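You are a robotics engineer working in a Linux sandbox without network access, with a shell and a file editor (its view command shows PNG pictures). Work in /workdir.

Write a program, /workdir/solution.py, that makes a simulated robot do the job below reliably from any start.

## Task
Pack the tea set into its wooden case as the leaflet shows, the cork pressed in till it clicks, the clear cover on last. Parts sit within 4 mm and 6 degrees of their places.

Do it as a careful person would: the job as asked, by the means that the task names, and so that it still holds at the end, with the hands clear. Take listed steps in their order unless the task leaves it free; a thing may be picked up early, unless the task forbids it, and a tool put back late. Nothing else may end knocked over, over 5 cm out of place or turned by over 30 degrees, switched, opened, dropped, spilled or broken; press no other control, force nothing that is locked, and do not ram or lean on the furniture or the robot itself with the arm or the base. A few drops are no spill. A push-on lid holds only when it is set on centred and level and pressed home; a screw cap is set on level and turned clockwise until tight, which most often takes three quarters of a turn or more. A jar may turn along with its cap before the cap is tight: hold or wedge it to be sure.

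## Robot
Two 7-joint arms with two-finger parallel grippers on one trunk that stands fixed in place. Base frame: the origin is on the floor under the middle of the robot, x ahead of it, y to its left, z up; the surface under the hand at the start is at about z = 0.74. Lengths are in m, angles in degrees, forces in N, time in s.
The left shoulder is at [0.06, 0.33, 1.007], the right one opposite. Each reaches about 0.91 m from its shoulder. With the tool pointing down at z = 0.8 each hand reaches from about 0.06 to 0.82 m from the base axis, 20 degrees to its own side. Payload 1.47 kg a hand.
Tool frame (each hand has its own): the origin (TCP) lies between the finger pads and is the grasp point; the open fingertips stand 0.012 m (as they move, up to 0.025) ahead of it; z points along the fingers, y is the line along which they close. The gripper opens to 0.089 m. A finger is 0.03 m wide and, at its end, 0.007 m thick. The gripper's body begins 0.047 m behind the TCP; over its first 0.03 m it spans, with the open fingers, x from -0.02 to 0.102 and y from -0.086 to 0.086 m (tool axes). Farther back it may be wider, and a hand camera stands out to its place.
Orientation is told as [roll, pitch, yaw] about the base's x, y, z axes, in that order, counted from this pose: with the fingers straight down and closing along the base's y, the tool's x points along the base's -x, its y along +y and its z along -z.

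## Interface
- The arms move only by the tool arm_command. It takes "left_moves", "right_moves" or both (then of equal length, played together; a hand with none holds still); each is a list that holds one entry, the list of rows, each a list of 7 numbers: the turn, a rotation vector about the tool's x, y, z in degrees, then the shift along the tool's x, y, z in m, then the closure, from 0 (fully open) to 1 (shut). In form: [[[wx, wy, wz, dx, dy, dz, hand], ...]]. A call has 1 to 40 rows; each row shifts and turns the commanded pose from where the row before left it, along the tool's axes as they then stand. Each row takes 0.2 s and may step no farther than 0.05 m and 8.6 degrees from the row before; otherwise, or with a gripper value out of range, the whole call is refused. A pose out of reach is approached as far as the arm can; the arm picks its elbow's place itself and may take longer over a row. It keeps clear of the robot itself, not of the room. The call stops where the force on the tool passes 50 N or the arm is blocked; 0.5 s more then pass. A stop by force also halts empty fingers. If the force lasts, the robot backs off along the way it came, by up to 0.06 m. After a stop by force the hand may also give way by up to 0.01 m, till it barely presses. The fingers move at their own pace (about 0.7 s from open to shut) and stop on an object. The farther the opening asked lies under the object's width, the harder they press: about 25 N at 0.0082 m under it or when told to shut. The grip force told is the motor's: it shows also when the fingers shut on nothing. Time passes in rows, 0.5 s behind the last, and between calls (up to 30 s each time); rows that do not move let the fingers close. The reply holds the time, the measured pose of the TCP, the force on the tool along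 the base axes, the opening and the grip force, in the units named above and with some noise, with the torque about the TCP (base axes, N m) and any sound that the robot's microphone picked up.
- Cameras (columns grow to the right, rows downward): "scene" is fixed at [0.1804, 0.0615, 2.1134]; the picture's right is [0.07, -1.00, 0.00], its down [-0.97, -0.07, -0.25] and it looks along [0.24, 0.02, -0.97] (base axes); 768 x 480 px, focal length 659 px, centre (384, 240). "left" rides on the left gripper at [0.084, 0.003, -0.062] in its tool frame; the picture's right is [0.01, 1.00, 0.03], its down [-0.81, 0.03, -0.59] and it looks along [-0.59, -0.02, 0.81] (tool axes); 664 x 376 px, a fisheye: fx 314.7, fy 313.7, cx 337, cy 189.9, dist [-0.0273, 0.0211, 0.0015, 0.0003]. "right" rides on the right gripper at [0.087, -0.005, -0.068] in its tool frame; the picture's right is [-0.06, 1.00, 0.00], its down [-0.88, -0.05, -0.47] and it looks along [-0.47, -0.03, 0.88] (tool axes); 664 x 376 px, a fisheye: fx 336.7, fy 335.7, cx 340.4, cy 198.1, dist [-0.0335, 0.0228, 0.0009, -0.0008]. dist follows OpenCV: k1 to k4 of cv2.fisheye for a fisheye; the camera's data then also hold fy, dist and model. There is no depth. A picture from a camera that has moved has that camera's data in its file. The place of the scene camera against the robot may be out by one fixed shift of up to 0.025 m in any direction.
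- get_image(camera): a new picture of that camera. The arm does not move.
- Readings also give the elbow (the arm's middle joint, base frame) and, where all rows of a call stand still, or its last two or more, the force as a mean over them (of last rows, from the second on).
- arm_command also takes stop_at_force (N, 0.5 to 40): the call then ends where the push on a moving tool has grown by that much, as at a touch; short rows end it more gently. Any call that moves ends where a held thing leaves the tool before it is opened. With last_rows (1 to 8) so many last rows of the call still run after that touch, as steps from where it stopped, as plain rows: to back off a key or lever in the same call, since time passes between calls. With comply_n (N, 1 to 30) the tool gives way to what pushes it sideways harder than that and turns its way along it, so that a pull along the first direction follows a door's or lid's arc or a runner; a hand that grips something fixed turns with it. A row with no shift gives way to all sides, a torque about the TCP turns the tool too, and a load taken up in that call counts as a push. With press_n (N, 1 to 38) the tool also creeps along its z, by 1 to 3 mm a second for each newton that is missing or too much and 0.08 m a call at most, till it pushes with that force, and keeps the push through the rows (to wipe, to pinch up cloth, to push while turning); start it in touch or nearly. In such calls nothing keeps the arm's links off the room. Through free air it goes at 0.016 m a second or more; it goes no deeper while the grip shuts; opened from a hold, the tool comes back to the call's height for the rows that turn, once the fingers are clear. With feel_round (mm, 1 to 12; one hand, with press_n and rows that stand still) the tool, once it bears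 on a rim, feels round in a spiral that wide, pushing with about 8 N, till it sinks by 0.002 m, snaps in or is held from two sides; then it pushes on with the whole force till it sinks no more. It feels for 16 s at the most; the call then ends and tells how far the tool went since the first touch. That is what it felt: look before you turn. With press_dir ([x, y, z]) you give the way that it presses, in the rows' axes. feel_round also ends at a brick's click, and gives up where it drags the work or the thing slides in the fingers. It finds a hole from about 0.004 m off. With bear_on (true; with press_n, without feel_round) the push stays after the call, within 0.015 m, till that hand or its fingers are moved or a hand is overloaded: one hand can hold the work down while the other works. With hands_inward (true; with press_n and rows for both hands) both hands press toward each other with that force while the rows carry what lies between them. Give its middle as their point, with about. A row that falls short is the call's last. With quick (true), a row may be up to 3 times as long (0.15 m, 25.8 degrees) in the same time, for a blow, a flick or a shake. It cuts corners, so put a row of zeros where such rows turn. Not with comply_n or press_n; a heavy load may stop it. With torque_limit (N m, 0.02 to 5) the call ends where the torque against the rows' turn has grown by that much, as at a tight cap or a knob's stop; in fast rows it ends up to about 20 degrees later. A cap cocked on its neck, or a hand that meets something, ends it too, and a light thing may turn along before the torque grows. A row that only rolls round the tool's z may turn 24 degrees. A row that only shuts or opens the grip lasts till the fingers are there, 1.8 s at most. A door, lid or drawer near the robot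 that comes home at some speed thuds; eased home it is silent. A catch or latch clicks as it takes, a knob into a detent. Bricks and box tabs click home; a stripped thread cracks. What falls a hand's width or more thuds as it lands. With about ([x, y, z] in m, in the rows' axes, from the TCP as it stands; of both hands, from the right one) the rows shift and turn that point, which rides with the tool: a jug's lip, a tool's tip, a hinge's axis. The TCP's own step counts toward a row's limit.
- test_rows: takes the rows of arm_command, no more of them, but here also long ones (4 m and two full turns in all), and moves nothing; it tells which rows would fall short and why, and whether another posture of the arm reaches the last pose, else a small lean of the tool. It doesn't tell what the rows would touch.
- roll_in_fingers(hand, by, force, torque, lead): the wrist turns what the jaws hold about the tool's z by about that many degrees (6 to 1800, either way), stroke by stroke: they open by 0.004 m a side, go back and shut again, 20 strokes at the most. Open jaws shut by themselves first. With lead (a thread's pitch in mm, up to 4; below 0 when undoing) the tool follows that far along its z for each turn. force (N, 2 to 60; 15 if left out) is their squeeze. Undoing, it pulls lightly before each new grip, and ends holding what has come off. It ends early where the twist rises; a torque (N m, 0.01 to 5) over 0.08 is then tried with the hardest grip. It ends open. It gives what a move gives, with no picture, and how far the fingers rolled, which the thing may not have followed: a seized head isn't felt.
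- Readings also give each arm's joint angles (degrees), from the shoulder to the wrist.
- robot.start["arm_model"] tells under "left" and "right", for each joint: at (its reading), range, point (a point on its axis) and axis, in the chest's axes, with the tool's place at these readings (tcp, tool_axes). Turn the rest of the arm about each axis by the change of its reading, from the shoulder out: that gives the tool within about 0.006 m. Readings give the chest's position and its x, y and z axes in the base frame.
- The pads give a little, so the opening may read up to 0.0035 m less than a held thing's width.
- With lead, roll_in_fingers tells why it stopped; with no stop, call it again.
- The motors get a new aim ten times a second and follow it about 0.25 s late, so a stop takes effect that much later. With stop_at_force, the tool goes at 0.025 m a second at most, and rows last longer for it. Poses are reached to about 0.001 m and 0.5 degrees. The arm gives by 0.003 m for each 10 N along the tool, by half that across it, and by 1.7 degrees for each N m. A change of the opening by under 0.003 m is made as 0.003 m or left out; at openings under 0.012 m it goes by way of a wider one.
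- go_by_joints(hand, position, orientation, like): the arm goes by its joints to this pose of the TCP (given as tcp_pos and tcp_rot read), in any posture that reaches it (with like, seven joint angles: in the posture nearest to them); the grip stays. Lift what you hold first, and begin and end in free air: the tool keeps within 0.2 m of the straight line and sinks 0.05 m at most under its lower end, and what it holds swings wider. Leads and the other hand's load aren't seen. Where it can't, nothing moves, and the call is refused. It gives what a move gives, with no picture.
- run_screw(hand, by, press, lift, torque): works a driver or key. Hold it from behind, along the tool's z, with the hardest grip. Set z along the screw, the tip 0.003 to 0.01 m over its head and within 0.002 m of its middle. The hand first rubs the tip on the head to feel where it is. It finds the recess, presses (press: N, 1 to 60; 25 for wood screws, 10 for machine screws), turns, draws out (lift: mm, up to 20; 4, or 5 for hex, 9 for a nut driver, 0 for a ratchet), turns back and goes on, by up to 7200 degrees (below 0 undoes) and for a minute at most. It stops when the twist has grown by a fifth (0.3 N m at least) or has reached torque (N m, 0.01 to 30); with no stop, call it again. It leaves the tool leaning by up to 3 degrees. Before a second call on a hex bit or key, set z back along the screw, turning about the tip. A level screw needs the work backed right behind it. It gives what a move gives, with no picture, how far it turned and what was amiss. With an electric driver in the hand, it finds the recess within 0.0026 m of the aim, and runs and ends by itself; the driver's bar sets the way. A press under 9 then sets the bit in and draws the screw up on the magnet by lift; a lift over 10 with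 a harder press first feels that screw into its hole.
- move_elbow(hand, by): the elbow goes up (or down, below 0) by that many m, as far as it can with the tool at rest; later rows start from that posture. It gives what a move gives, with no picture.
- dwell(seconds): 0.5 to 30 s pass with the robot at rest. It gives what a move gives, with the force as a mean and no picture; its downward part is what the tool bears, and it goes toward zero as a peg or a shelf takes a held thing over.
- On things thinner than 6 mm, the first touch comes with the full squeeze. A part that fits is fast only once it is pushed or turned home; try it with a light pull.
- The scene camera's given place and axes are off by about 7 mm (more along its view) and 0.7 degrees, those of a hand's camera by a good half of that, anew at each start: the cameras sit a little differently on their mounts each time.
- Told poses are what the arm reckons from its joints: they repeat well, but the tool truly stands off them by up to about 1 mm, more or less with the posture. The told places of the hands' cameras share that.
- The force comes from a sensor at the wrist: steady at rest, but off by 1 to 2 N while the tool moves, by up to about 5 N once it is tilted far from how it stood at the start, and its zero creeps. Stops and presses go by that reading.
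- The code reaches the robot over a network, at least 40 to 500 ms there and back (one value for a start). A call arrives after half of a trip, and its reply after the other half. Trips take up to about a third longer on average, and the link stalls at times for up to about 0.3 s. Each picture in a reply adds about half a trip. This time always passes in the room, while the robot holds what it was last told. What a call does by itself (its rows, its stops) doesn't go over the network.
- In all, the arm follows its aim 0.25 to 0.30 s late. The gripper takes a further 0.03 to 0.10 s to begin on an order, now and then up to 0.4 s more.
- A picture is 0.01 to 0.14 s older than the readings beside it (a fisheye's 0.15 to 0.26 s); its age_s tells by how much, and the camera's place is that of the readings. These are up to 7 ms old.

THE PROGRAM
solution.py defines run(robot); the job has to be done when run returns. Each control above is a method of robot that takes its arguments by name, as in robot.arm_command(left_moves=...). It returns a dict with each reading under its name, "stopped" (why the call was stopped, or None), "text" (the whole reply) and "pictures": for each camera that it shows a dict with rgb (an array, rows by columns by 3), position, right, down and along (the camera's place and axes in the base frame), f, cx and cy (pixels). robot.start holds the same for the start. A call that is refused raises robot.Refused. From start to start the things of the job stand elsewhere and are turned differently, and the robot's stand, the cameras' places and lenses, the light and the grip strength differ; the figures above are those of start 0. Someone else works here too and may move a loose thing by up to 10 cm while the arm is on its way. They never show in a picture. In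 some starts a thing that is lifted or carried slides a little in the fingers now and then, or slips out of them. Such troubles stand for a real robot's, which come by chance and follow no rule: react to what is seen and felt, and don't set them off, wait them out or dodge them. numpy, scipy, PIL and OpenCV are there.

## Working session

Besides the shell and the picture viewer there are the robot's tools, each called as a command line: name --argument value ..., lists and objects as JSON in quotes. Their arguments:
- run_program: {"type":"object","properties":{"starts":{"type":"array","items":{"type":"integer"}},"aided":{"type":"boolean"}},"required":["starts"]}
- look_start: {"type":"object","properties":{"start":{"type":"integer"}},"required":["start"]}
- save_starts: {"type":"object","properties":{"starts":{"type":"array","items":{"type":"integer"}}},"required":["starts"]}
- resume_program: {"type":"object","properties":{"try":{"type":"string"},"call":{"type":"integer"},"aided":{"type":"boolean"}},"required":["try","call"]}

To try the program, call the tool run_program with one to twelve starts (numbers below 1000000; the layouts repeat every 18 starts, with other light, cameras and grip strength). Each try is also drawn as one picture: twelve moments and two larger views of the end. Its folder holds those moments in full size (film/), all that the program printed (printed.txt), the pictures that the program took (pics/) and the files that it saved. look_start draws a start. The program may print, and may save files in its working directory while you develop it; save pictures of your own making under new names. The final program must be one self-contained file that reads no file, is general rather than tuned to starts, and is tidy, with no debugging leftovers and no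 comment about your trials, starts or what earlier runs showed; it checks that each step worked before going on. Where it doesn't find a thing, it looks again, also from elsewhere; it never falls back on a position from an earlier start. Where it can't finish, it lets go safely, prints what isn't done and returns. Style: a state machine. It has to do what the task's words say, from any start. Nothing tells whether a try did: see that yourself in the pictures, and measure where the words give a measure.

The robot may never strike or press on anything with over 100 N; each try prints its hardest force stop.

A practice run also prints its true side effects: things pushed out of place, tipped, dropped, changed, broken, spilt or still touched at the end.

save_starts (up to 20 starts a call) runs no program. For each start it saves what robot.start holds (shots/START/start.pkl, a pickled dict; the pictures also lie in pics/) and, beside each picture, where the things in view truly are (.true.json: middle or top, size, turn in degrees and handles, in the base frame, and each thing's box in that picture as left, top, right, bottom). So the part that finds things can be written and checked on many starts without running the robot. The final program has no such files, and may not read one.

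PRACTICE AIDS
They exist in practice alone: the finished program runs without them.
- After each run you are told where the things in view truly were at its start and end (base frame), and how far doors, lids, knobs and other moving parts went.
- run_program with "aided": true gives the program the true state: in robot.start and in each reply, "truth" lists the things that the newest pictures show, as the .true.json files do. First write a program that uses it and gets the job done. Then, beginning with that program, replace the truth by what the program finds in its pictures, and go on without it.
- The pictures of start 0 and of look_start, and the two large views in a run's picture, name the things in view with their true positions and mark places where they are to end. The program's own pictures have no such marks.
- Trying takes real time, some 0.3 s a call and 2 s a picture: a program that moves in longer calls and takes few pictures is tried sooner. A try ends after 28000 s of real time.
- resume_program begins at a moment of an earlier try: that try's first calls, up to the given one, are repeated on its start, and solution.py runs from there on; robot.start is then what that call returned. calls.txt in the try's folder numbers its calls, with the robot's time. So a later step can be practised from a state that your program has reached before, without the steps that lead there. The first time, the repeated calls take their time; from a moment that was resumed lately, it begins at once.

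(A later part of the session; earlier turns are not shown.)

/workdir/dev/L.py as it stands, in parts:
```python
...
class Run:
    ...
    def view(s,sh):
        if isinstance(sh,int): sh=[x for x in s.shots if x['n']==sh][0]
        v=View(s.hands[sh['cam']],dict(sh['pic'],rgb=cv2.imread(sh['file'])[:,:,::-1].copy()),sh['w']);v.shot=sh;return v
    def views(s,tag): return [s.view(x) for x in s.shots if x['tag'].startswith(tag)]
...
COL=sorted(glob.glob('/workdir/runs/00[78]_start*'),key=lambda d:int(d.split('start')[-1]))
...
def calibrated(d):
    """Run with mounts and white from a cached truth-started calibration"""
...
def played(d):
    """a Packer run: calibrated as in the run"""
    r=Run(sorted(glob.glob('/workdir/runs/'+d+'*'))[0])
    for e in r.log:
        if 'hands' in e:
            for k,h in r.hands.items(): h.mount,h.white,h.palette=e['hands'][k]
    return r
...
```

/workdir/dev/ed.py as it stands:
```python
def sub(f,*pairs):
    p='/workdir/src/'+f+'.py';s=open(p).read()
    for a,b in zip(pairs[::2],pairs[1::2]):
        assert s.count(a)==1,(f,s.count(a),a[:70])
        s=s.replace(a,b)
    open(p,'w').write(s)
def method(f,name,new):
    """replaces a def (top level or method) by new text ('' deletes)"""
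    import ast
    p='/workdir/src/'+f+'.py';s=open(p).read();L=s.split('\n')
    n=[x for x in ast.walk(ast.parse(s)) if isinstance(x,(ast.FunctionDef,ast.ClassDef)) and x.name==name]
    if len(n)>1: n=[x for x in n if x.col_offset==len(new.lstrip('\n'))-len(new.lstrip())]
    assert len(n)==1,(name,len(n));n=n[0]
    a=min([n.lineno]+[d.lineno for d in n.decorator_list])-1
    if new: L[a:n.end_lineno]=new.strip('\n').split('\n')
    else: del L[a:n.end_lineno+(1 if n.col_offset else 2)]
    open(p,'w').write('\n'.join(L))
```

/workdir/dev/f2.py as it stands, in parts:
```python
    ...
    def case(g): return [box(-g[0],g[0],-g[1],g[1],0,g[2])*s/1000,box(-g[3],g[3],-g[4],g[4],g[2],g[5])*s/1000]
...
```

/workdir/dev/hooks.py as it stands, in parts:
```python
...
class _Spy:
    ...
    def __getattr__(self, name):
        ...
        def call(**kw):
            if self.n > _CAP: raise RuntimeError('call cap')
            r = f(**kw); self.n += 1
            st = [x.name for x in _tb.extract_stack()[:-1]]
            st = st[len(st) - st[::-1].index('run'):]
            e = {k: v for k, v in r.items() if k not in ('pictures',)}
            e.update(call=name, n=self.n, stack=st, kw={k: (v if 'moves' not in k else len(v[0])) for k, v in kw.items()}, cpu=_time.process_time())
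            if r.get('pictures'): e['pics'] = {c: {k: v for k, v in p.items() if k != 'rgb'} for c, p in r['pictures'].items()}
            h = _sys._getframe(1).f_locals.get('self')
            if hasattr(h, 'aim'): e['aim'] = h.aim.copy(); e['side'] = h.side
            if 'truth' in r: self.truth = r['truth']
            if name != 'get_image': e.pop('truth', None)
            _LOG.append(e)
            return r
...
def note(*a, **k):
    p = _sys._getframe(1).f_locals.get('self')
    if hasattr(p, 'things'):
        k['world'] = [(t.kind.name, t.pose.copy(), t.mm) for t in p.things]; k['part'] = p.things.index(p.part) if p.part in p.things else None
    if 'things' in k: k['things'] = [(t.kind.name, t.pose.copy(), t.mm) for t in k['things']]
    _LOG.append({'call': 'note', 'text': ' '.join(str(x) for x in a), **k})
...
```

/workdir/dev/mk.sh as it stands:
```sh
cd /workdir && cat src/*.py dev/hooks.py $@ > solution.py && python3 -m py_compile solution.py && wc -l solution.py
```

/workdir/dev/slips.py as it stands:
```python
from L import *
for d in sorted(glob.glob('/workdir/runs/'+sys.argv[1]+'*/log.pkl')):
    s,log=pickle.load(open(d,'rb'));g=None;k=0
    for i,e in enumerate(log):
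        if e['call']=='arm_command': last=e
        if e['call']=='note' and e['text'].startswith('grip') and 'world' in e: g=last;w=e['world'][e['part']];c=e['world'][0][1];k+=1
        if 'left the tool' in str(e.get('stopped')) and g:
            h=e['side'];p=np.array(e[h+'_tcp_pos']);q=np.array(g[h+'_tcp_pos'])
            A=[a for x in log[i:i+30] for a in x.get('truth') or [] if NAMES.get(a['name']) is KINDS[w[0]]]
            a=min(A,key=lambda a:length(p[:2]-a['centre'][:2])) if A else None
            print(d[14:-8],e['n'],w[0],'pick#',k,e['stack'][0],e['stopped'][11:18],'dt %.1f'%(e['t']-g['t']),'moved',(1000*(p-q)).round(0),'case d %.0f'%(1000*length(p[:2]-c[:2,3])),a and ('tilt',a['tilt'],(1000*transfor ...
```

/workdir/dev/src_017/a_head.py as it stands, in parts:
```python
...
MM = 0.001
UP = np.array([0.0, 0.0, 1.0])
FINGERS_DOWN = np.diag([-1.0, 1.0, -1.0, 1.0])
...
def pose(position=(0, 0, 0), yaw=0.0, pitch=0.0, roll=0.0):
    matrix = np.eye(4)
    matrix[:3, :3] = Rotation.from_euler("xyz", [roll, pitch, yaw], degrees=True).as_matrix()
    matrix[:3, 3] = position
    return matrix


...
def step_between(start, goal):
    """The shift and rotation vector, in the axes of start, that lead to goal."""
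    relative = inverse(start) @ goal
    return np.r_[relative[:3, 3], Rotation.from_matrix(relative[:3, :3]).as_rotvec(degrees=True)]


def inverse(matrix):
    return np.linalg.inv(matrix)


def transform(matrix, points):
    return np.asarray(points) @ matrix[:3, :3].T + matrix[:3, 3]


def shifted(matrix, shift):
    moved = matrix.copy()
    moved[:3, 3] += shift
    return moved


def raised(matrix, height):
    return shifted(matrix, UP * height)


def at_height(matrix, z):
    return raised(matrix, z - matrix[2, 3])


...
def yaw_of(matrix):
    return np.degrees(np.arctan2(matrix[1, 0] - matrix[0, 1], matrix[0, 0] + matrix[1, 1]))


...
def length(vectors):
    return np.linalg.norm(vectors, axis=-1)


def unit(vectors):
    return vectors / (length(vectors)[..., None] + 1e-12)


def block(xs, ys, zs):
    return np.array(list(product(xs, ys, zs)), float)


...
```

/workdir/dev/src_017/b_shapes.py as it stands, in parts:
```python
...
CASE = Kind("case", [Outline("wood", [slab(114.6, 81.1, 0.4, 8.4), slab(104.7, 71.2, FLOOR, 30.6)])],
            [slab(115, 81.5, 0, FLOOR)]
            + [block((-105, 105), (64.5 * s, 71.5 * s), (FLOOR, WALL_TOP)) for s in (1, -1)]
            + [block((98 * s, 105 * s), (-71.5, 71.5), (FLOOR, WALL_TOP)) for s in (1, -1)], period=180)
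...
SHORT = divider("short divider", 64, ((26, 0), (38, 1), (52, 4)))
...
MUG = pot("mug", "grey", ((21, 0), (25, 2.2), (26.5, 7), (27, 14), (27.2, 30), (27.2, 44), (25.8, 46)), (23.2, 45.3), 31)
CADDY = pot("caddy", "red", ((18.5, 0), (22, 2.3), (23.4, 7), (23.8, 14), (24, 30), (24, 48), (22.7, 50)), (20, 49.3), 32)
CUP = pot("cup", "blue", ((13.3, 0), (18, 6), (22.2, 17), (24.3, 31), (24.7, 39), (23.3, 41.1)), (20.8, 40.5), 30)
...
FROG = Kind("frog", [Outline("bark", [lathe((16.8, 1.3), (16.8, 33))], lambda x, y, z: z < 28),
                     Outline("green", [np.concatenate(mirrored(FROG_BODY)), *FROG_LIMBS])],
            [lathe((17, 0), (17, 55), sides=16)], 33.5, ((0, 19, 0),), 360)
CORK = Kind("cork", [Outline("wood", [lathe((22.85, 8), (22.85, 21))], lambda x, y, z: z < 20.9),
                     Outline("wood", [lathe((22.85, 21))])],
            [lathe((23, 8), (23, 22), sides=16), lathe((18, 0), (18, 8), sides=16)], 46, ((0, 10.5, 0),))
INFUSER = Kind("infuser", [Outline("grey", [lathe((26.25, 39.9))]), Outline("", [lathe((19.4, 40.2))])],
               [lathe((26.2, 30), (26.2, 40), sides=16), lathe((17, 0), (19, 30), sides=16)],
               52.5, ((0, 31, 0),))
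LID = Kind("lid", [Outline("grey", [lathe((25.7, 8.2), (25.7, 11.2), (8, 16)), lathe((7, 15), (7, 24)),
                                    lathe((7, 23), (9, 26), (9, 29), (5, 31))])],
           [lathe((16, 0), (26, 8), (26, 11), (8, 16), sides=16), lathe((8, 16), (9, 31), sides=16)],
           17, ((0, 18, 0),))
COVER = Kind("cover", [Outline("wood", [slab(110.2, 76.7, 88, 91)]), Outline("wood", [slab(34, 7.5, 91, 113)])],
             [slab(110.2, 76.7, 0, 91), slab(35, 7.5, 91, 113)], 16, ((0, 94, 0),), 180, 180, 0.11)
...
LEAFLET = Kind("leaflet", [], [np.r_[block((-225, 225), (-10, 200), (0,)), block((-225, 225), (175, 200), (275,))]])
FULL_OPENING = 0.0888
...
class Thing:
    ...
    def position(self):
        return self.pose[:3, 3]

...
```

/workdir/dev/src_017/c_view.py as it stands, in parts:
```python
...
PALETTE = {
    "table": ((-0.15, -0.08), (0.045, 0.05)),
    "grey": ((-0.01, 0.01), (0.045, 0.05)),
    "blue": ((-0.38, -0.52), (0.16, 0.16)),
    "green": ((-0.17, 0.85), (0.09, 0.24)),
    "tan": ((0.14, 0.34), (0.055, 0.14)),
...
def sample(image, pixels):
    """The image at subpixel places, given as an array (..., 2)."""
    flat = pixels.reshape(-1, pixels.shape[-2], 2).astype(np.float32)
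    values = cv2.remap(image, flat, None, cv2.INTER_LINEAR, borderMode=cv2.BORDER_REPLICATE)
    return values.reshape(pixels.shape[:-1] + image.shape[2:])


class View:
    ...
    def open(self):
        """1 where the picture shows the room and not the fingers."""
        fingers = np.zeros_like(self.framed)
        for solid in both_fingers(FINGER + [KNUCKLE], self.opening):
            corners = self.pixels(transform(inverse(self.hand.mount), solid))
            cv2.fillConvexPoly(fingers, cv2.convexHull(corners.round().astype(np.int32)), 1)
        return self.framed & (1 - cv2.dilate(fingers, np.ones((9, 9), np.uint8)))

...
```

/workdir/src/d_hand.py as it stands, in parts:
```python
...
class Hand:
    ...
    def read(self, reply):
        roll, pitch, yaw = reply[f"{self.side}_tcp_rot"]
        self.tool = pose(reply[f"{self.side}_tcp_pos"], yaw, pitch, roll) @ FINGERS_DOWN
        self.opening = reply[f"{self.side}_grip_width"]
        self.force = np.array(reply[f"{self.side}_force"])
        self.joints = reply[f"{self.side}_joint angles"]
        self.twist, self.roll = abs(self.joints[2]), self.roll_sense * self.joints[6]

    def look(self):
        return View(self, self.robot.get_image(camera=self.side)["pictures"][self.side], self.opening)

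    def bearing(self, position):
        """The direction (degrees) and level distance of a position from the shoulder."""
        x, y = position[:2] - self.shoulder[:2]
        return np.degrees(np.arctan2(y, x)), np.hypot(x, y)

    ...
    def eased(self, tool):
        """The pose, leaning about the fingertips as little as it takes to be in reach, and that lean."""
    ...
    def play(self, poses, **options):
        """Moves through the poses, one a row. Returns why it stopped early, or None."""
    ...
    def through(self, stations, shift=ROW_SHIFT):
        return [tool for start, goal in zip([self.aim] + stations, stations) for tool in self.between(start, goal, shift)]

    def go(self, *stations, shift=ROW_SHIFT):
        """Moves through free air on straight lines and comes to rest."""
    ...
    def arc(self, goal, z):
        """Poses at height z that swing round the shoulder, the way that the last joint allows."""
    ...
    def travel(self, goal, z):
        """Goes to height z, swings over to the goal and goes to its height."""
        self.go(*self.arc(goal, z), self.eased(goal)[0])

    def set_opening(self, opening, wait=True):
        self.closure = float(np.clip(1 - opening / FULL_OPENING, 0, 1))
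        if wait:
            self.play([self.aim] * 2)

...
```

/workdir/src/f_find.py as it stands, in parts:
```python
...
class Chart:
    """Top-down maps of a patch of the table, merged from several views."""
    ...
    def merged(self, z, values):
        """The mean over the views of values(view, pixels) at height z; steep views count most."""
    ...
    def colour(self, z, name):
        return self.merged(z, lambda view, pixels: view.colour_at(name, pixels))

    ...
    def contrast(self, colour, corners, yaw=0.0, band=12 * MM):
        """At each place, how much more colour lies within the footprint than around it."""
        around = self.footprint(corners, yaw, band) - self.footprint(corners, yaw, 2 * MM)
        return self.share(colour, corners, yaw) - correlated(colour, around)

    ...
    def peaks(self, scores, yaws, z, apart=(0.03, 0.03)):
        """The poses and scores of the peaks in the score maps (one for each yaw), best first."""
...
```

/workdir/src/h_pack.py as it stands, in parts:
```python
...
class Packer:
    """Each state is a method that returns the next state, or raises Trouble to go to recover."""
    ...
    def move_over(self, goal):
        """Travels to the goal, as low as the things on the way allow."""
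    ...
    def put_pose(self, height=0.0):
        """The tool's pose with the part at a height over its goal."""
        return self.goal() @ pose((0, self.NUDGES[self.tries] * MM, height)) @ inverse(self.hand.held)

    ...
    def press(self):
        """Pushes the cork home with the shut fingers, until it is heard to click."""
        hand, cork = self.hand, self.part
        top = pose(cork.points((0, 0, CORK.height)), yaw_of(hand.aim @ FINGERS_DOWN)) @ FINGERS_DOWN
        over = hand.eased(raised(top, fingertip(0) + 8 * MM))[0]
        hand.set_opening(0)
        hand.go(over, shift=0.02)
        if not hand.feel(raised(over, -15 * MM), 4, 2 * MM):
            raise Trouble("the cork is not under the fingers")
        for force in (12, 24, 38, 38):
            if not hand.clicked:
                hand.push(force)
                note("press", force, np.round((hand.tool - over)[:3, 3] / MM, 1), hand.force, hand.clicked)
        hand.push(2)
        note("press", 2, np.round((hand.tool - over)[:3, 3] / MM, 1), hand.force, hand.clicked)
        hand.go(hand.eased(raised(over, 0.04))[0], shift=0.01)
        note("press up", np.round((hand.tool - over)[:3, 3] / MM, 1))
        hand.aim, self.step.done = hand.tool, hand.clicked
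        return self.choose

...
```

```bash
cd /workdir/dev && python3 - <<'E'
from ed import *
method('f_find','find_leaflet','''
def find_leaflet(views, case):
    """The leaflet, which stands beyond the case and faces the robot."""
    z, middle = case.position[2], case.position + (0.2, 0, 0)
    chart = Chart(views, middle, (0.4, 0.45), 6 * MM)
    table, yaws = chart.colour(z, "table"), np.arange(-126, -53, 3)
    beyond = (np.abs(chart.places[..., :2] - middle[:2]) < (0.12, 0.2)).all(axis=2)
    scores = [beyond * chart.contrast(-table, block((-0.21, 0.21), (0, 0.1), (0,)), yaw, 20 * MM) for yaw in yaws]
    return [Thing(LEAFLET, place, MM) for place, _ in islice(chart.peaks(scores, yaws, z), 1)]
''')
E
cat > t20.py <<'E'
from L import *
LT={}
for f in glob.glob('/workdir/shots/*/pics/*.true.json'):
    for a in json.load(open(f))['things']:
        if a['name']=='leaflet': LT[int(f.split('/')[3])%18]=a
for d in COL+sorted(glob.glob('/workdir/runs/018*')):
    if '018' in d: r=played(d.split('/')[-1]);k,p,mm=[e for e in r.log if e.get('world')][0]['world'][0];r.case=Thing(CASE,p,mm);V=[r.view(s) for s in r.shots[:16]]
    else: r=calibrated(d);V=r.views('survey')
    for s in r.shots:
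        for a in s['truth'] or []:
            if a['name']=='leaflet': LT[r.n%18]=a
    f=find_leaflet(V,r.case);a=LT.get(r.n%18)
    print(r.n,[(transform(inverse(pose(a['centre'],a['yaw'])),x.position)[:2]*1000).round().tolist()+[round(yaw_of(x.pose)-a['yaw'])] if a else '?' for x in f],end='; ')
print(a)
E
python3 t20.py
```

```text
0 [[-6.0, -94.0, -1]]; 1 [[-6.0, -97.0, -2]]; 2 [[0.0, -93.0, -1]]; 3 [[-1.0, -94.0, -1]]; 4 [[3.0, -95.0, 0]]; 5 [[2.0, -99.0, -1]]; 6 [[5.0, -97.0, 0]]; 7 [[-4.0, -97.0, -2]]; 8 [[-2.0, -97.0, 0]]; 9 [[-4.0, -94.0, -1]]; 10 [[-1.0, -96.0, 1]]; 11 [[5.0, -94.0, 1]]; 12 [[0.0, -96.0, 0]]; 14 [[-3.0, -96.0, -2]]; 17 [[-8.0, -98.0, -1]]; 26 [[-8.0, -95.0, 0]]; 27 [[-2.0, -93.0, -1]]; 28 [[-1.0, -97.0, 1]]; 29 [[-8.0, -96.0, 1]]; 30 [[1.0, -96.0, 0]]; 31 [[-2.0, -94.0, -1]]; 32 [[-3.0, -96.0, -2]]; 33 [[-1.0, -95.0, 0]]; 34 [[-3.0, -95.0, 0]]; 35 [[-3.0, -98.0, -1]]; {'name': 'leaflet', 'centre': [0.786, -0.109, 0.881], 'size': [0.42, 0.193, 0.265], 'yaw': -92.0, 'tilt': 0, 'foot_top_z': [0.748, 1.014]}
```

```bash
cd /workdir/dev && python3 - <<'E'
from ed import *
method('d_hand','push','''
    def push(self, most):
        """Bears down on what the fingers touch until it clicks, and comes back the same way.

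        Under load the arm bends outward; each step makes up for that, so that nothing is shoved aside.
        """
        rest, way = self.force, np.zeros(3)
        down = -UP - 0.35 * unit((self.tool[:3, 3] - self.shoulder) * (1, 1, 0))
        while not self.clicked and self.force[2] - rest[2] < most and length(way) < 0.06:
            step = (3 * down + 0.4 * (self.force - rest) * (1, 1, 0)) * MM
            if self.play([shifted(self.aim, step)]):
                return
            way += step
            note("push", np.round(way / MM, 1), np.round(self.tool[:3, 3] / MM, 1), self.force, self.clicked)
        self.play(self.through([shifted(self.aim, -way)], 3 * MM))
''')
sub('h_pack','''        for force in (12, 24, 38, 38):
            if not hand.clicked:
                hand.push(force)
                note("press", force, np.round((hand.tool - over)[:3, 3] / MM, 1), hand.force, hand.clicked)
        hand.push(2)
        note("press", 2, np.round((hand.tool - over)[:3, 3] / MM, 1), hand.force, hand.clicked)
        hand.go(hand.eased(raised(over, 0.04))[0], shift=0.01)
        note("press up", np.round((hand.tool - over)[:3, 3] / MM, 1))
        hand.aim, self.step.done = hand.tool, hand.clicked
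''','''        hand.push(40)
        note("pushed", np.round(hand.tool[:3, 3] / MM, 1), hand.force, hand.clicked)
        hand.go(hand.eased(raised(over, 0.04))[0], shift=0.01)
        self.step.done = hand.clicked
''')
E
cat > x3.py <<'E'
# drop test: parts are let go during the carry, looked at, and left
_rng = np.random.default_rng()
_carry = Packer.carry
def _drop_carry(self):
    hand, part = self.hand, self.part
    if not hasattr(self, '_set'):
        self._set = [[CADDY, FROG, MUG, CUP, CORK, INFUSER, LID], [CORK, LID, CUP, FROG, COVER], [FROG, INFUSER, LID, CUP, COVER], [SHORT, CADDY, MUG, CUP, CORK, INFUSER, LID]][int(self.case.position[0] * 1e6) % 4]
    if self.spot is not None or part.kind not in self._set: return _carry(self)
    self.tries = 0
    goal = self.put_pose(part.kind.hover); Z = []
    tr = hand.travel; hand.travel = lambda g, z: Z.append(z); self.move_over(goal); del hand.travel
    poses = hand.through(hand.arc(goal, Z[0]) + [goal] * 4)
    far = _rng.choice([-1, -1, 0.01, 0.03, 0.06])
    k = next((i for i, p in enumerate(poses) if length((p - goal)[:2, 3]) < far), len(poses) - 2)
    rows = []
    for i, g in enumerate(poses):
        s = step_between(hand.aim, g); hand.aim = g
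        rows.append([float(v) for v in (*s[3:], *s[:3], 1 if i < k else 1 - max(hand.opening + 0.005, 0.012) / FULL_OPENING)])
    for i in range(-len(rows) % 40 and len(rows) % 40 - 40, len(rows), 40):
        hand.read(self.robot.arm_command(**{f"{hand.side}_moves": [rows[max(i, 0):i + 40]]}))
    hand.held = None; hand.aim = hand.tool
    note("DROP", part.kind.name, far)
    hand.set_opening(FULL_OPENING, wait=False)
    position = at_height(goal, self.case.position[2] + part.kind.height * part.mm + 0.12)[:3, 3]
    direction = hand.bearing(position)[0]
    for roll in sorted((-120, 0, 120), reverse=bool(hand.roll > 0)):
        hand.travel(pose(position, direction + roll - 180) @ FINGERS_DOWN, position[2]); hand.look()
    note("DROPPED")
    part.pose = self.goal(); self.step.thing, self.step.done = part, True; self.reviewed = True
    return self.choose
Packer.carry = _drop_carry
E
sh mk.sh dev/x3.py
```

```text
1632 solution.py
```

run_program --starts '[32,34,36,38,40,41]' --aided true

```text
start 32: the program ran to its end; ended at 427 s after 195 calls; force stops 0; side effects: none; picture: runs/019_start32/film.png
truly, at the start (base frame, m): long divider middle [0.774, 0.252, 0.76], turned -99.0 degrees; short divider middle [0.687, 0.269, 0.76], turned 80.0 degrees; short divider middle [0.72, 0.275, 0.76], turned 80.0 degrees; small blue cup middle [0.431, 0.5, 0.761], turned 41.0 degrees; small blue cup middle [0.48, 0.287, 0.761], turned 150.0 degrees; small blue cup middle [0.46, -0.112, 0.761], turned -124.0 degrees; white brewing mug middle [0.414, -0.262, 0.763], turned -105.0 degrees; steel infuser middle [0.427, 0.221, 0.76], turned -76.0 degrees; white mug lid middle [0.579, 0.293, 0.755], turned 23.0 degrees; small red caddy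 middle [0.352, -0.103, 0.764], turned 118.0 degrees; tea frog middle [0.305, -0.264, 0.766], turned -61.0 degrees; clear cover middle [0.615, -0.182, 0.794], turned 101.0 degrees; cork stopper middle [0.51, 0.424, 0.751], turned 154.0 degrees; tea set case middle [0.563, 0.085, 0.755], turned -41.0 degrees
truly, at the end (base frame, m): long divider middle [0.79, 0.249, 0.743], turned -101.0 degrees; short divider middle [0.687, 0.269, 0.76], turned 80.0 degrees; short divider middle [0.72, 0.275, 0.76], turned 80.0 degrees; small blue cup middle [0.431, 0.5, 0.761], turned 41.0 degrees; small blue cup middle [0.48, 0.287, 0.761], turned 150.0 degrees; small blue cup middle [0.46, -0.112, 0.761], turned -124.0 degrees; white brewing mug middle [0.414, -0.262, 0.763], turned -105.0 degrees; steel infuser middle [0.427, 0.221, 0.76], turned -76.0 degrees; white mug lid middle [0.579, 0.293, 0.755], turned 23.0 degrees; small red caddy middle [0.352, -0.103, 0.764], turned 118.0 degrees; tea frog middle [0.305, -0.264, 0.766], turned -61.0 degrees; clear cover middle [0.615, -0.182, 0.794], turned 101.0 degrees; cork stopper middle [0.51, 0.424, 0.751], turned 154.0 degrees; green mailer left inner wall middle [0.385, -0.544, 0.742], turned to -0.0 degrees (shut 90.0, open 0.0); green mailer left wall top middle [0.38, -0.58, 0.742], turned to -0.0 degrees (shut 90.0, open 0.0); green mailer left front ear middle [0.292, -0.621, 0.742], turned to -0.0 degrees (shut 90.0, open 0.0)
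truly, parts that move: green mailer left inner wall turns from 90 (shut) to 0 (open) degrees: -0 at the start, -0 to -0 on the way, -0 at the end; green mailer left wall top turns from 90 (shut) to 0 (open) degrees: -0 at the start, -0 to -0 on the way, -0 at the end; green mailer left front ear turns from 90 (shut) to 0 (open) degrees: -0 at the start, -0 to -0 on the way, -0 at the end; green mailer left outer wall turns from 90 (shut) to 0 (open) degrees: -0 at the start, -0 to -0 on the way, -0 at the end
Setback in pick: the part slipped out of the fingers.
Not done: long divider, short divider, short divider, caddy, frog, mug, cork, infuser, lid, cup, cup, cup, cover.

start 34: the program ran to its end; ended at 372 s after 204 calls; force stops 0; side effects: none; picture: runs/019_start34/film.png
truly, at the start (base frame, m): long divider middle [0.461, 0.53, 0.764], turned -41.0 degrees; short divider middle [0.414, 0.489, 0.764], turned 129.0 degrees; short divider middle [0.447, 0.516, 0.764], turned 129.0 degrees; small blue cup middle [0.408, 0.655, 0.765], turned 165.0 degrees; small blue cup middle [0.29, 0.285, 0.765], turned -97.0 degrees; small blue cup middle [0.317, 0.565, 0.765], turned -93.0 degrees; white brewing mug middle [0.332, 0.154, 0.767], turned -67.0 degrees; steel infuser middle [0.439, -0.121, 0.764], turned -120.0 degrees; white mug lid middle [0.372, 0.074, 0.759], turned 110.0 degrees; small red caddy middle [0.602, 0.056, 0.768], turned -110.0 degrees; tea frog middle [0.278, 0.451, 0.77], turned -74.0 degrees; clear cover middle [0.613, -0.126, 0.798], turned 167.0 degrees; cork stopper middle [0.419, -0.05, 0.755], turned -73.0 degrees; divider rest middle [0.447, 0.516, 0.751], turned -51.0 degrees; tea set case middle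 [0.49, 0.247, 0.759], turned -136.0 degrees; leaflet middle [0.744, 0.306, 0.877], turned -78.0 degrees
truly, at the end (base frame, m): small blue cup middle [0.408, 0.655, 0.765], turned 165.0 degrees; small blue cup middle [0.29, 0.285, 0.765], turned -97.0 degrees; small blue cup middle [0.317, 0.565, 0.765], turned -93.0 degrees; white brewing mug middle [0.332, 0.154, 0.767], turned -67.0 degrees; steel infuser middle [0.439, -0.121, 0.764], turned -120.0 degrees; white mug lid middle [0.372, 0.074, 0.759], turned 110.0 degrees; tea frog middle [0.51, 0.226, 0.779], turned -168.0 degrees; clear cover middle [0.613, -0.126, 0.798], turned 167.0 degrees; cork stopper middle [0.419, -0.05, 0.755], turned -73.0 degrees; tea set case middle [0.489, 0.247, 0.759], turned -136.0 degrees; leaflet middle [0.744, 0.306, 0.877], turned -78.0 degrees; divider rest middle [0.447, 0.516, 0.751], turned -51.0 degrees; green mailer left front ear middle [0.466, -0.497, 0.746], turned to -0.0 degrees (shut 90.0, open 0.0); green mailer front wall middle [0.487, -0.602, 0.746], turned to 0.0 degrees (shut 90.0, open 0.0); green mailer left wall top middle [0.536, -0.429, 0.746], turned to -0.0 degrees (shut 90.0, open 0.0); green mailer left inner wall middle [0.528, -0.394, 0.746], turned to -0.0 degrees (shut 90.0, open 0.0)
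truly, parts that move: green mailer left front ear turns from 90 (shut) to 0 (open) degrees: -0 at the start, -0 to -0 on the way, -0 at the end; green mailer front wall turns from 90 (shut) to 0 (open) degrees: 0 at the start, 0 to 0 on the way, 0 at the end; green mailer left inner wall turns from 90 (shut) to 0 (open) degrees: -0 at the start, -0 to -0 on the way, -0 at the end; green mailer left wall top turns from 90 (shut) to 0 (open) degrees: -0 at the start, -0 to -0 on the way, -0 at the end
EXC AttributeError("'function' object has no attribute 'copy'") [('_drop_carry', 1621), ('call', 1579)]

start 36: the program ran to its end; ended at 290 s after 141 calls; force stops 0; side effects: none; picture: runs/019_start36/film.png
truly, at the start (base frame, m): long divider middle [0.718, 0.432, 0.759], turned -82.0 degrees; short divider middle [0.622, 0.404, 0.759], turned 97.0 degrees; short divider middle [0.645, 0.423, 0.759], turned 99.0 degrees; small blue cup middle [0.642, 0.305, 0.76], turned 48.0 degrees; small blue cup middle [0.4, -0.094, 0.76], turned -153.0 degrees; small blue cup middle [0.475, -0.173, 0.76], turned 92.0 degrees; white brewing mug middle [0.425, -0.216, 0.762], turned 172.0 degrees; steel infuser middle [0.526, 0.401, 0.759], turned -149.0 degrees; white mug lid middle [0.549, 0.307, 0.755], turned 66.0 degrees; small red caddy middle [0.436, 0.13, 0.764], turned -102.0 degrees; tea frog middle [0.431, 0.023, 0.766], turned -156.0 degrees; clear cover middle [0.63, -0.137, 0.794], turned -81.0 degrees; cork stopper middle [0.478, 0.288, 0.751], turned 72.0 degrees; tea set case middle [0.607, 0.131, 0.755], turned -97.0 degrees; divider rest middle [0.664, 0.41, 0.747], turned -83.0 degrees
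truly, at the end (base frame, m): long divider middle [0.609, 0.132, 0.762], turned -97.0 degrees; short divider middle [0.605, 0.101, 0.762], turned 173.0 degrees; short divider middle [0.613, 0.163, 0.762], turned -7.0 degrees; small blue cup middle [0.642, 0.305, 0.76], turned 48.0 degrees; small blue cup middle [0.4, -0.094, 0.76], turned -153.0 degrees; small blue cup middle [0.475, -0.173, 0.76], turned 92.0 degrees; white brewing mug middle [0.425, -0.216, 0.762], turned 172.0 degrees; steel infuser middle [0.526, 0.401, 0.759], turned -149.0 degrees; white mug lid middle [0.549, 0.307, 0.755], turned 66.0 degrees; small red caddy middle [0.561, 0.069, 0.779], turned -69.0 degrees; tea frog middle [0.431, 0.023, 0.766], turned -156.0 degrees; clear cover middle [0.63, -0.137, 0.794], turned -81.0 degrees; cork stopper middle [0.478, 0.288, 0.751], turned 72.0 degrees; tea set case middle [0.609, 0.132, 0.755], turned -97.0 degrees; leaflet middle [0.913, 0.076, 0.873], turned -98.0 degrees; green mailer left front ear middle [0.357, -0.582, 0.742], turned to -0.0 degrees (shut 90.0, open 0.0)
truly, parts that move: green mailer left front ear turns from 90 (shut) to 0 (open) degrees: -0 at the start, -0 to -0 on the way, -0 at the end; green mailer left inner wall turns from 90 (shut) to 0 (open) degrees: -0 at the start, -0 to -0 on the way, -0 at the end; green mailer left wall top turns from 90 (shut) to 0 (open) degrees: -0 at the start, -0 to -0 on the way, -0 at the end
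EXC AttributeError("'function' object has no attribute 'copy'") [('_drop_carry', 1621), ('call', 1579)]

start 38: the program ran to its end; ended at 334 s after 163 calls; force stops 0; side effects: none; picture: runs/019_start38/film.png
truly, at the start (base frame, m): long divider middle [0.49, 0.572, 0.754], turned -60.0 degrees; short divider middle [0.436, 0.538, 0.754], turned -61.0 degrees; short divider middle [0.473, 0.558, 0.754], turned 119.0 degrees; small blue cup middle [0.452, 0.412, 0.754], turned -131.0 degrees; small blue cup middle [0.297, 0.283, 0.754], turned 105.0 degrees; small blue cup middle [0.365, 0.027, 0.754], turned -161.0 degrees; white brewing mug middle [0.306, 0.423, 0.756], turned 23.0 degrees; steel infuser middle [0.387, -0.148, 0.754], turned -170.0 degrees; white mug lid middle [0.411, -0.059, 0.749], turned -41.0 degrees; small red caddy middle [0.343, 0.59, 0.758], turned -49.0 degrees; tea frog middle [0.33, 0.156, 0.76], turned -20.0 degrees; clear cover middle [0.582, -0.132, 0.787], turned 89.0 degrees; cork stopper middle [0.659, 0.2, 0.745], turned 120.0 degrees; tea set case middle [0.483, 0.238, 0.749], turned -52.0 degrees
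truly, at the end (base frame, m): long divider middle [0.484, 0.237, 0.756], turned -52.0 degrees; short divider middle [0.504, 0.212, 0.756], turned -142.0 degrees; short divider middle [0.466, 0.261, 0.756], turned 38.0 degrees; small blue cup middle [0.452, 0.412, 0.754], turned -131.0 degrees; small blue cup middle [0.297, 0.283, 0.754], turned 105.0 degrees; small blue cup middle [0.365, 0.027, 0.754], turned -161.0 degrees; white brewing mug middle [0.306, 0.423, 0.756], turned 23.0 degrees; steel infuser middle [0.387, -0.148, 0.754], turned -170.0 degrees; white mug lid middle [0.411, -0.059, 0.749], turned -41.0 degrees; small red caddy middle [0.544, 0.204, 0.772], turned -92.0 degrees; tea frog middle [0.33, 0.156, 0.76], turned -20.0 degrees; clear cover middle [0.582, -0.132, 0.787], turned 89.0 degrees; cork stopper middle [0.659, 0.2, 0.745], turned 120.0 degrees; tea set case middle [0.485, 0.236, 0.749], turned -52.0 degrees; leaflet middle [0.79, 0.315, 0.868], turned -83.0 degrees; green mailer left front ear middle [0.398, -0.512, 0.737], turned to -0.0 degrees (shut 90.0, open 0.0)
truly, parts that move: green mailer left front ear turns from 90 (shut) to 0 (open) degrees: -0 at the start, -0 to -0 on the way, -0 at the end; green mailer left wall top turns from 90 (shut) to 0 (open) degrees: -0 at the start, -0 to -0 on the way, -0 at the end; green mailer left inner wall turns from 90 (shut) to 0 (open) degrees: -0 at the start, -0 to -0 on the way, -0 at the end; green mailer left outer wall turns from 90 (shut) to 0 (open) degrees: -0 at the start, -0 to -0 on the way, -0 at the end
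Setback in pick: the part slipped out of the fingers.
Setback in locate: the short divider is not where it was.
EXC AttributeError("'function' object has no attribute 'copy'") [('_drop_carry', 1621), ('call', 1579)]

start 40: the program ran to its end; ended at 184 s after 86 calls; force stops 0; side effects: none; picture: runs/019_start40/film.png
truly, at the start (base frame, m): long divider middle [0.408, 0.534, 0.766], turned -62.0 degrees; short divider middle [0.344, 0.496, 0.766], turned 119.0 degrees; short divider middle [0.385, 0.519, 0.766], turned 119.0 degrees; small blue cup middle [0.573, 0.091, 0.767], turned 82.0 degrees; small blue cup middle [0.408, 0.086, 0.767], turned 124.0 degrees; small blue cup middle [0.266, 0.64, 0.767], turned 55.0 degrees; white brewing mug middle [0.495, 0.041, 0.77], turned -60.0 degrees; steel infuser middle [0.263, 0.459, 0.766], turned 142.0 degrees; white mug lid middle [0.321, 0.012, 0.762], turned -35.0 degrees; small red caddy middle [0.346, 0.179, 0.772], turned 27.0 degrees; tea frog middle [0.313, 0.347, 0.774], turned -109.0 degrees; clear cover middle [0.634, -0.128, 0.804], turned 11.0 degrees; cork stopper middle [0.611, 0.334, 0.757], turned 60.0 degrees; divider rest middle [0.385, 0.519, 0.753], turned -61.0 degrees; tea set case middle [0.473, 0.282, 0.762], turned -74.0 degrees
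truly, at the end (base frame, m): long divider middle [0.473, 0.283, 0.77], turned -74.0 degrees; short divider middle [0.451, 0.344, 0.786], turned 27.0 degrees; short divider middle [0.385, 0.519, 0.766], turned 119.0 degrees; small blue cup middle [0.573, 0.091, 0.767], turned 82.0 degrees; small blue cup middle [0.408, 0.086, 0.767], turned 124.0 degrees; small blue cup middle [0.266, 0.64, 0.767], turned 55.0 degrees; white brewing mug middle [0.495, 0.041, 0.77], turned -60.0 degrees; steel infuser middle [0.263, 0.459, 0.766], turned 142.0 degrees; white mug lid middle [0.321, 0.012, 0.762], turned -35.0 degrees; small red caddy middle [0.346, 0.179, 0.772], turned 27.0 degrees; tea frog middle [0.313, 0.347, 0.774], turned -109.0 degrees; clear cover middle [0.634, -0.128, 0.804], turned 11.0 degrees; cork stopper middle [0.611, 0.334, 0.757], turned 60.0 degrees; tea set case middle [0.473, 0.284, 0.762], turned -74.0 degrees; leaflet middle [0.799, 0.258, 0.878], turned -81.0 degrees; divider rest middle [0.385, 0.519, 0.753], turned -61.0 degrees
truly, parts that move: green mailer left front ear turns from 90 (shut) to 0 (open) degrees: -0 at the start, -0 to -0 on the way, -0 at the end; green mailer front wall turns from 90 (shut) to 0 (open) degrees: 0 at the start, 0 to 0 on the way, 0 at the end; green mailer left inner wall turns from 90 (shut) to 0 (open) degrees: -0 at the start, -0 to -0 on the way, -0 at the end; green mailer left wall top turns from 90 (shut) to 0 (open) degrees: -0 at the start, -0 to -0 on the way, -0 at the end
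EXC AttributeError("'function' object has no attribute 'copy'") [('_drop_carry', 1621), ('call', 1579)]

start 41: the program ran to its end; ended at 469 s after 253 calls; force stops 0; side effects: none; picture: runs/019_start41/film.png
truly, at the start (base frame, m): long divider middle [0.663, 0.336, 0.761], turned -113.0 degrees; short divider middle [0.586, 0.353, 0.761], turned 62.0 degrees; short divider middle [0.617, 0.353, 0.761], turned 68.0 degrees; small blue cup middle [0.774, 0.302, 0.762], turned 46.0 degrees; small blue cup middle [0.37, -0.031, 0.762], turned -17.0 degrees; small blue cup middle [0.447, 0.482, 0.762], turned 154.0 degrees; white brewing mug middle [0.47, -0.12, 0.764], turned -4.0 degrees; steel infuser middle [0.477, 0.368, 0.761], turned 88.0 degrees; white mug lid middle [0.322, -0.175, 0.756], turned -155.0 degrees; small red caddy middle [0.709, 0.098, 0.766], turned -169.0 degrees; tea frog middle [0.353, 0.095, 0.769], turned 173.0 degrees; clear cover middle [0.584, -0.327, 0.8], turned -60.0 degrees; cork stopper middle [0.433, 0.228, 0.751], turned -32.0 degrees; tea set case middle [0.563, 0.075, 0.756], turned -72.0 degrees; divider rest middle [0.617, 0.353, 0.747], turned -112.0 degrees; leaflet middle [0.851, 0.027, 0.872], turned -98.0 degrees
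truly, at the end (base frame, m): long divider middle [0.563, 0.074, 0.764], turned -72.0 degrees; short divider middle [0.586, 0.353, 0.761], turned 62.0 degrees; short divider middle [0.574, 0.04, 0.764], turned 19.0 degrees; small blue cup middle [0.774, 0.302, 0.762], turned 46.0 degrees; small blue cup middle [0.37, -0.031, 0.762], turned -17.0 degrees; small blue cup middle [0.447, 0.482, 0.762], turned 154.0 degrees; white brewing mug middle [0.47, -0.12, 0.764], turned -4.0 degrees; steel infuser middle [0.477, 0.368, 0.761], turned 88.0 degrees; white mug lid middle [0.322, -0.175, 0.756], turned -155.0 degrees; small red caddy middle [0.709, 0.098, 0.766], turned -169.0 degrees; tea frog middle [0.353, 0.095, 0.769], turned 173.0 degrees; clear cover middle [0.584, -0.327, 0.8], turned -60.0 degrees; cork stopper middle [0.433, 0.228, 0.751], turned -32.0 degrees; green mailer left inner wall middle [0.374, -0.544, 0.741], turned to -0.0 degrees (shut 90.0, open 0.0); green mailer left wall top middle [0.369, -0.58, 0.741], turned to -0.0 degrees (shut 90.0, open 0.0); green mailer left front ear middle [0.28, -0.619, 0.741], turned to -0.0 degrees (shut 90.0, open 0.0)
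truly, parts that move: green mailer left inner wall turns from 90 (shut) to 0 (open) degrees: -0 at the start, -0 to -0 on the way, -0 at the end; green mailer left wall top turns from 90 (shut) to 0 (open) degrees: -0 at the start, -0 to -0 on the way, -0 at the end; green mailer left outer wall turns from 90 (shut) to 0 (open) degrees: -0 at the start, -0 to -0 on the way, -0 at the end; green mailer left front ear turns from 90 (shut) to 0 (open) degrees: -0 at the start, -0 to -0 on the way, -0 at the end; green mailer left lid wing turns from 90 (shut) to 0 (open) degrees: 0 at the start, 0 to 0 on the way, 0 at the end; green mailer left back ear turns from 90 (shut) to 0 (open) degrees: 0 at the start, 0 to 0 on the way, 0 at the end; green mailer tuck flap turns from 90 (shut) to 0 (open) degrees: -0 at the start, -0 to -0 on the way, -0 at the end
Setback in locate: the long divider is not where it was.
Setback in locate: the short divider is not where it was.
Not done: short divider, caddy, frog, mug, cork, infuser, lid, cup, cup, cup, cover.
```

```bash
cd /workdir/dev && sed -i "s/if hasattr(h, 'aim'):/if hasattr(h, 'side'):/" hooks.py; python3 slips.py 019; python3 lg.py '019_start[34][18]' 'LOST|SEARCH|locate [0-9]|plan|found' | cut -c1-100; cat pv.py | head -20
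```

```text
019_start32 59 long divider pick# 1 pick row 5 ( dt 1.8 moved [ 0.  0. 29.] case d 253 ('tilt', 90, array([ 64., 273.,   1.]))
019_start38 54 long divider pick# 1 pick row 4 ( dt 1.5 moved [-1. -0. 29.] case d 316 ('tilt', 0, array([-256.,  213.,   18.]))
== 019_start38
46 found 16  
46 plan long divider 4.0  
48 locate 1.0 284 0.7  ERR -0.5 -0.0 0.1 0.0 0.0 0.0
50 locate 1.0 215 0.4  ERR -0.9 0.2 0.1 0.1 0.0 0.0
62 SEARCH 1  
62 plan long divider 4.0  
64 locate 1.0 285 0.9  ERR -0.7 0.3 0.1 0.4 0.0 0.0
66 locate 1.0 217 0.4  ERR -1.0 0.1 0.1 0.4 0.0 0.0
87 plan short divider 2.3  
90 locate 1.0 168 0.9  ERR 0.3 0.5 0.1 -0.4 0.0 0.0
92 locate 1.0 158 0.4  ERR 0.0 0.3 0.1 -0.3 0.0 0.0
113 plan short divider 2.4  
116 locate 0.58 122 1.0  ERR -0.9 -2.8 0.1 -0.3 0.0 18.0
118 LOST 0.69 62 2.3 short divider 
125 SEARCH 1  
125 plan short divider 2.4  
127 locate 0.67 143 0.5  ERR 1.0 4.5 0.1 -0.3 0.0 18.0
129 locate 0.77 122 0.3  ERR 0.8 4.7 0.1 -0.6 0.0 18.0
150 plan caddy 1.4  
156 locate 0.96 93 0.8  ERR 0.3 0.3 0.7 0.0 0.0 0.0
158 locate 0.9 110 0.1  ERR 0.3 0.2 0.7 0.0 0.0 0.0
== 019_start41
47 found 13  
79 found 13  
111 found 14  
111 plan long divider 5.7  
114 LOST 0.0 0 0.0 long divider 
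122 SEARCH 0  
154 found 16  
154 plan long divider 2.5  
158 locate 0.99 293 0.3  ERR -0.3 0.7 1.0 0.1 0.0 0.0
160 locate 1.0 230 0.7  ERR -0.7 1.2 1.0 0.1 0.0 0.0
181 plan short divider 2.4  
184 locate 1.0 240 0.4  ERR -0.1 1.0 1.0 -0.5 0.0 0.0
186 locate 1.0 163 1.0  ERR -0.8 1.7 1.0 -0.4 0.0 0.0
207 plan short divider 3.1  
212 LOST 0.0 0 0.0 short divider 
220 SEARCH 0  
252 found 16  
"""python3 dev/pv.py RUN cols zoom n n n : pictures with the believed outlines"""
from L import *
r=played(sys.argv[1]);ims=[]
for n in sys.argv[4:]:
    raw=n.endswith('r');n=int(n.rstrip('r'))
    v=r.view(n);T,p=([],None) if raw else world(r,n)
    ims.append(label(show(v,[t for t in T if t.kind.outlines and length(t.position-v.tool[:3,3])<0.35],z=float(sys.argv[3])),n))
sheet(ims,int(sys.argv[2]))
```

```bash
cd /workdir/dev && python3 - <<'E'
from L import *
r=played('019_start41');print([(s['n'],s['stack'][0]) for s in r.shots if 110<s['n']<123 or 205<s['n']<221])
for e in r.log:
    if 'hands' in e: print([(k,h[1],np.round(h[2]['tan'][0],2),np.round(h[2]['brown'][0],2),np.round(h[2]['table'][0],2)) for k,h in e['hands'].items()],[(a[:5],p[:2,3].round(3),round(yaw_of(p))) for a,p,mm in e['world'] if 'divider' in a])
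E
python3 pv.py 019_start41 2 0.9 4r 6r 114r 212
```

```text
[(111, 'survey'), (114, 'locate'), (119, 'search'), (122, 'search'), (206, 'check'), (207, 'check'), (212, 'locate'), (217, 'search'), (220, 'search')]
[('left', array([0.952, 0.964, 1.096], dtype=float32), array([0.17, 0.34], dtype=float32), array([0.36, 0.16], dtype=float32), array([-0.15, -0.1 ], dtype=float32)), ('right', array([0.943, 1.005, 1.058], dtype=float32), array([0.17, 0.34], dtype=float32), array([0.36, 0.16], dtype=float32), array([-0.15, -0.1 ], dtype=float32))] [('long ', array([ 0.676, -0.494]), 30)]
[('left', array([0.952, 0.964, 1.096], dtype=float32), array([0.17, 0.34], dtype=float32), array([0.36, 0.16], dtype=float32), array([-0.15, -0.1 ], dtype=float32)), ('right', array([0.943, 1.005, 1.058], dtype=float32), array([0.17, 0.34], dtype=float32), array([0.36, 0.16], dtype=float32), array([-0.15, -0.1 ], dtype=float32))] [('long ', array([ 0.676, -0.494]), 30)]
[('left', array([0.952, 0.964, 1.096], dtype=float32), array([0.17, 0.34], dtype=float32), array([0.36, 0.16], dtype=float32), array([-0.15, -0.1 ], dtype=float32)), ('right', array([0.943, 1.005, 1.058], dtype=float32), array([0.17, 0.34], dtype=float32), array([0.36, 0.16], dtype=float32), array([-0.15, -0.1 ], dtype=float32))] [('long ', array([ 0.676, -0.494]), 30), ('short', array([ 0.703, -0.493]), 26)]
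[('left', array([0.952, 0.964, 1.096], dtype=float32), array([0.17, 0.34], dtype=float32), array([0.36, 0.16], dtype=float32), array([-0.15, -0.1 ], dtype=float32)), ('right', array([0.943, 1.005, 1.058], dtype=float32), array([0.17, 0.34], dtype=float32), array([0.36, 0.16], dtype=float32), array([-0.15, -0.1 ], dtype=float32))] [('short', array([ 0.703, -0.493]), 26), ('long ', array([0.663, 0.336]), 67), ('short', array([0.618, 0.353]), 68), ('divid', array([0.64 , 0.345]), 67)]
[('left', array([0.952, 0.964, 1.096], dtype=float32), array([0.17, 0.34], dtype=float32), array([0.36, 0.16], dtype=float32), array([-0.15, -0.1 ], dtype=float32)), ('right', array([0.943, 1.005, 1.058], dtype=float32), array([0.17, 0.34], dtype=float32), array([0.36, 0.16], dtype=float32), array([-0.15, -0.1 ], dtype=float32))] [('long ', array([0.564, 0.074]), 108), ('short', array([0.575, 0.04 ]), 19), ('divid', array([0.64 , 0.345]), 67), ('short', array([ 0.673, -0.5  ]), 30)]Traceback (most recent call last):
  File "/workdir/dev/pv.py", line 6, in <module>
    v=r.view(n);T,p=([],None) if raw else world(r,n)
  File "/workdir/dev/L.py", line 27, in view
    if isinstance(sh,int): sh=[x for x in s.shots if x['n']==sh][0]
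                              ~~~~~~~~~~~~~~~~~~~~~~~~~~~~~~~~~~^^^
IndexError: list index out of range
```

View /workdir/my/a.png

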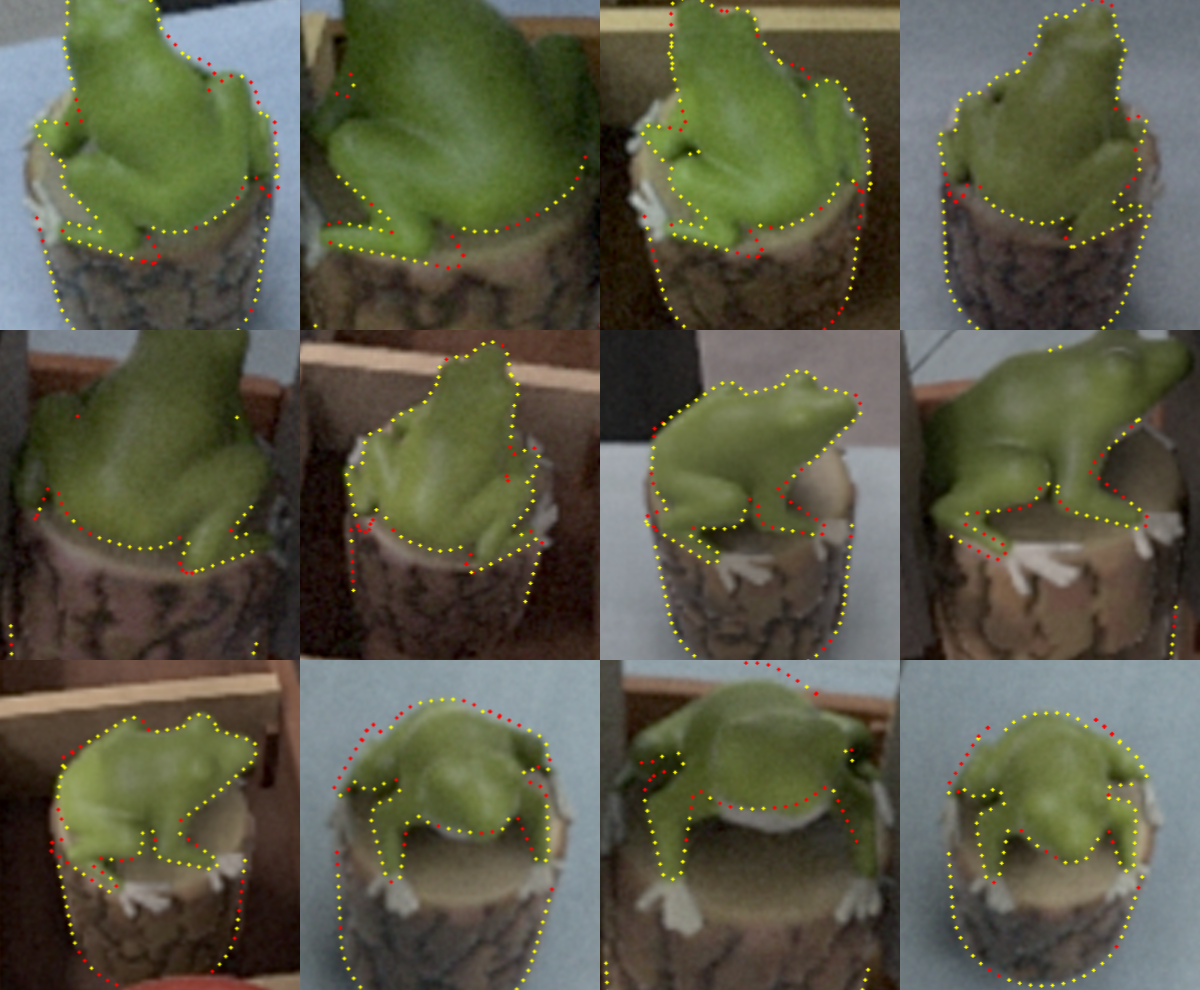

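```bash
cd /workdir/dev && python3 - <<'E'
from L import *
r=played('019_start41');V=[r.view(s) for s in r.shots[:16]];k,p,mm=[e for e in r.log if e.get('world')][0]['world'][0]
for h in r.hands.values(): h.palette=dict(h.palette,tan=PALETTE['tan'])
c=Chart(V,p[:3,3],(0.4,0.65),2.5*MM);z=p[2,3]+0.034
rgb=np.dstack([c.merged(z,lambda v,px:sample(v.rgb,px)[...,i]) for i in(2,1,0)]);t=c.colour(z,'tan')
cv2.imwrite('/workdir/my/a.png',np.hstack([255*(rgb/255)**.7,np.dstack([t*255]*3)])[::-1,::-1].astype(np.uint8))
E
```

```text
(no output)
```

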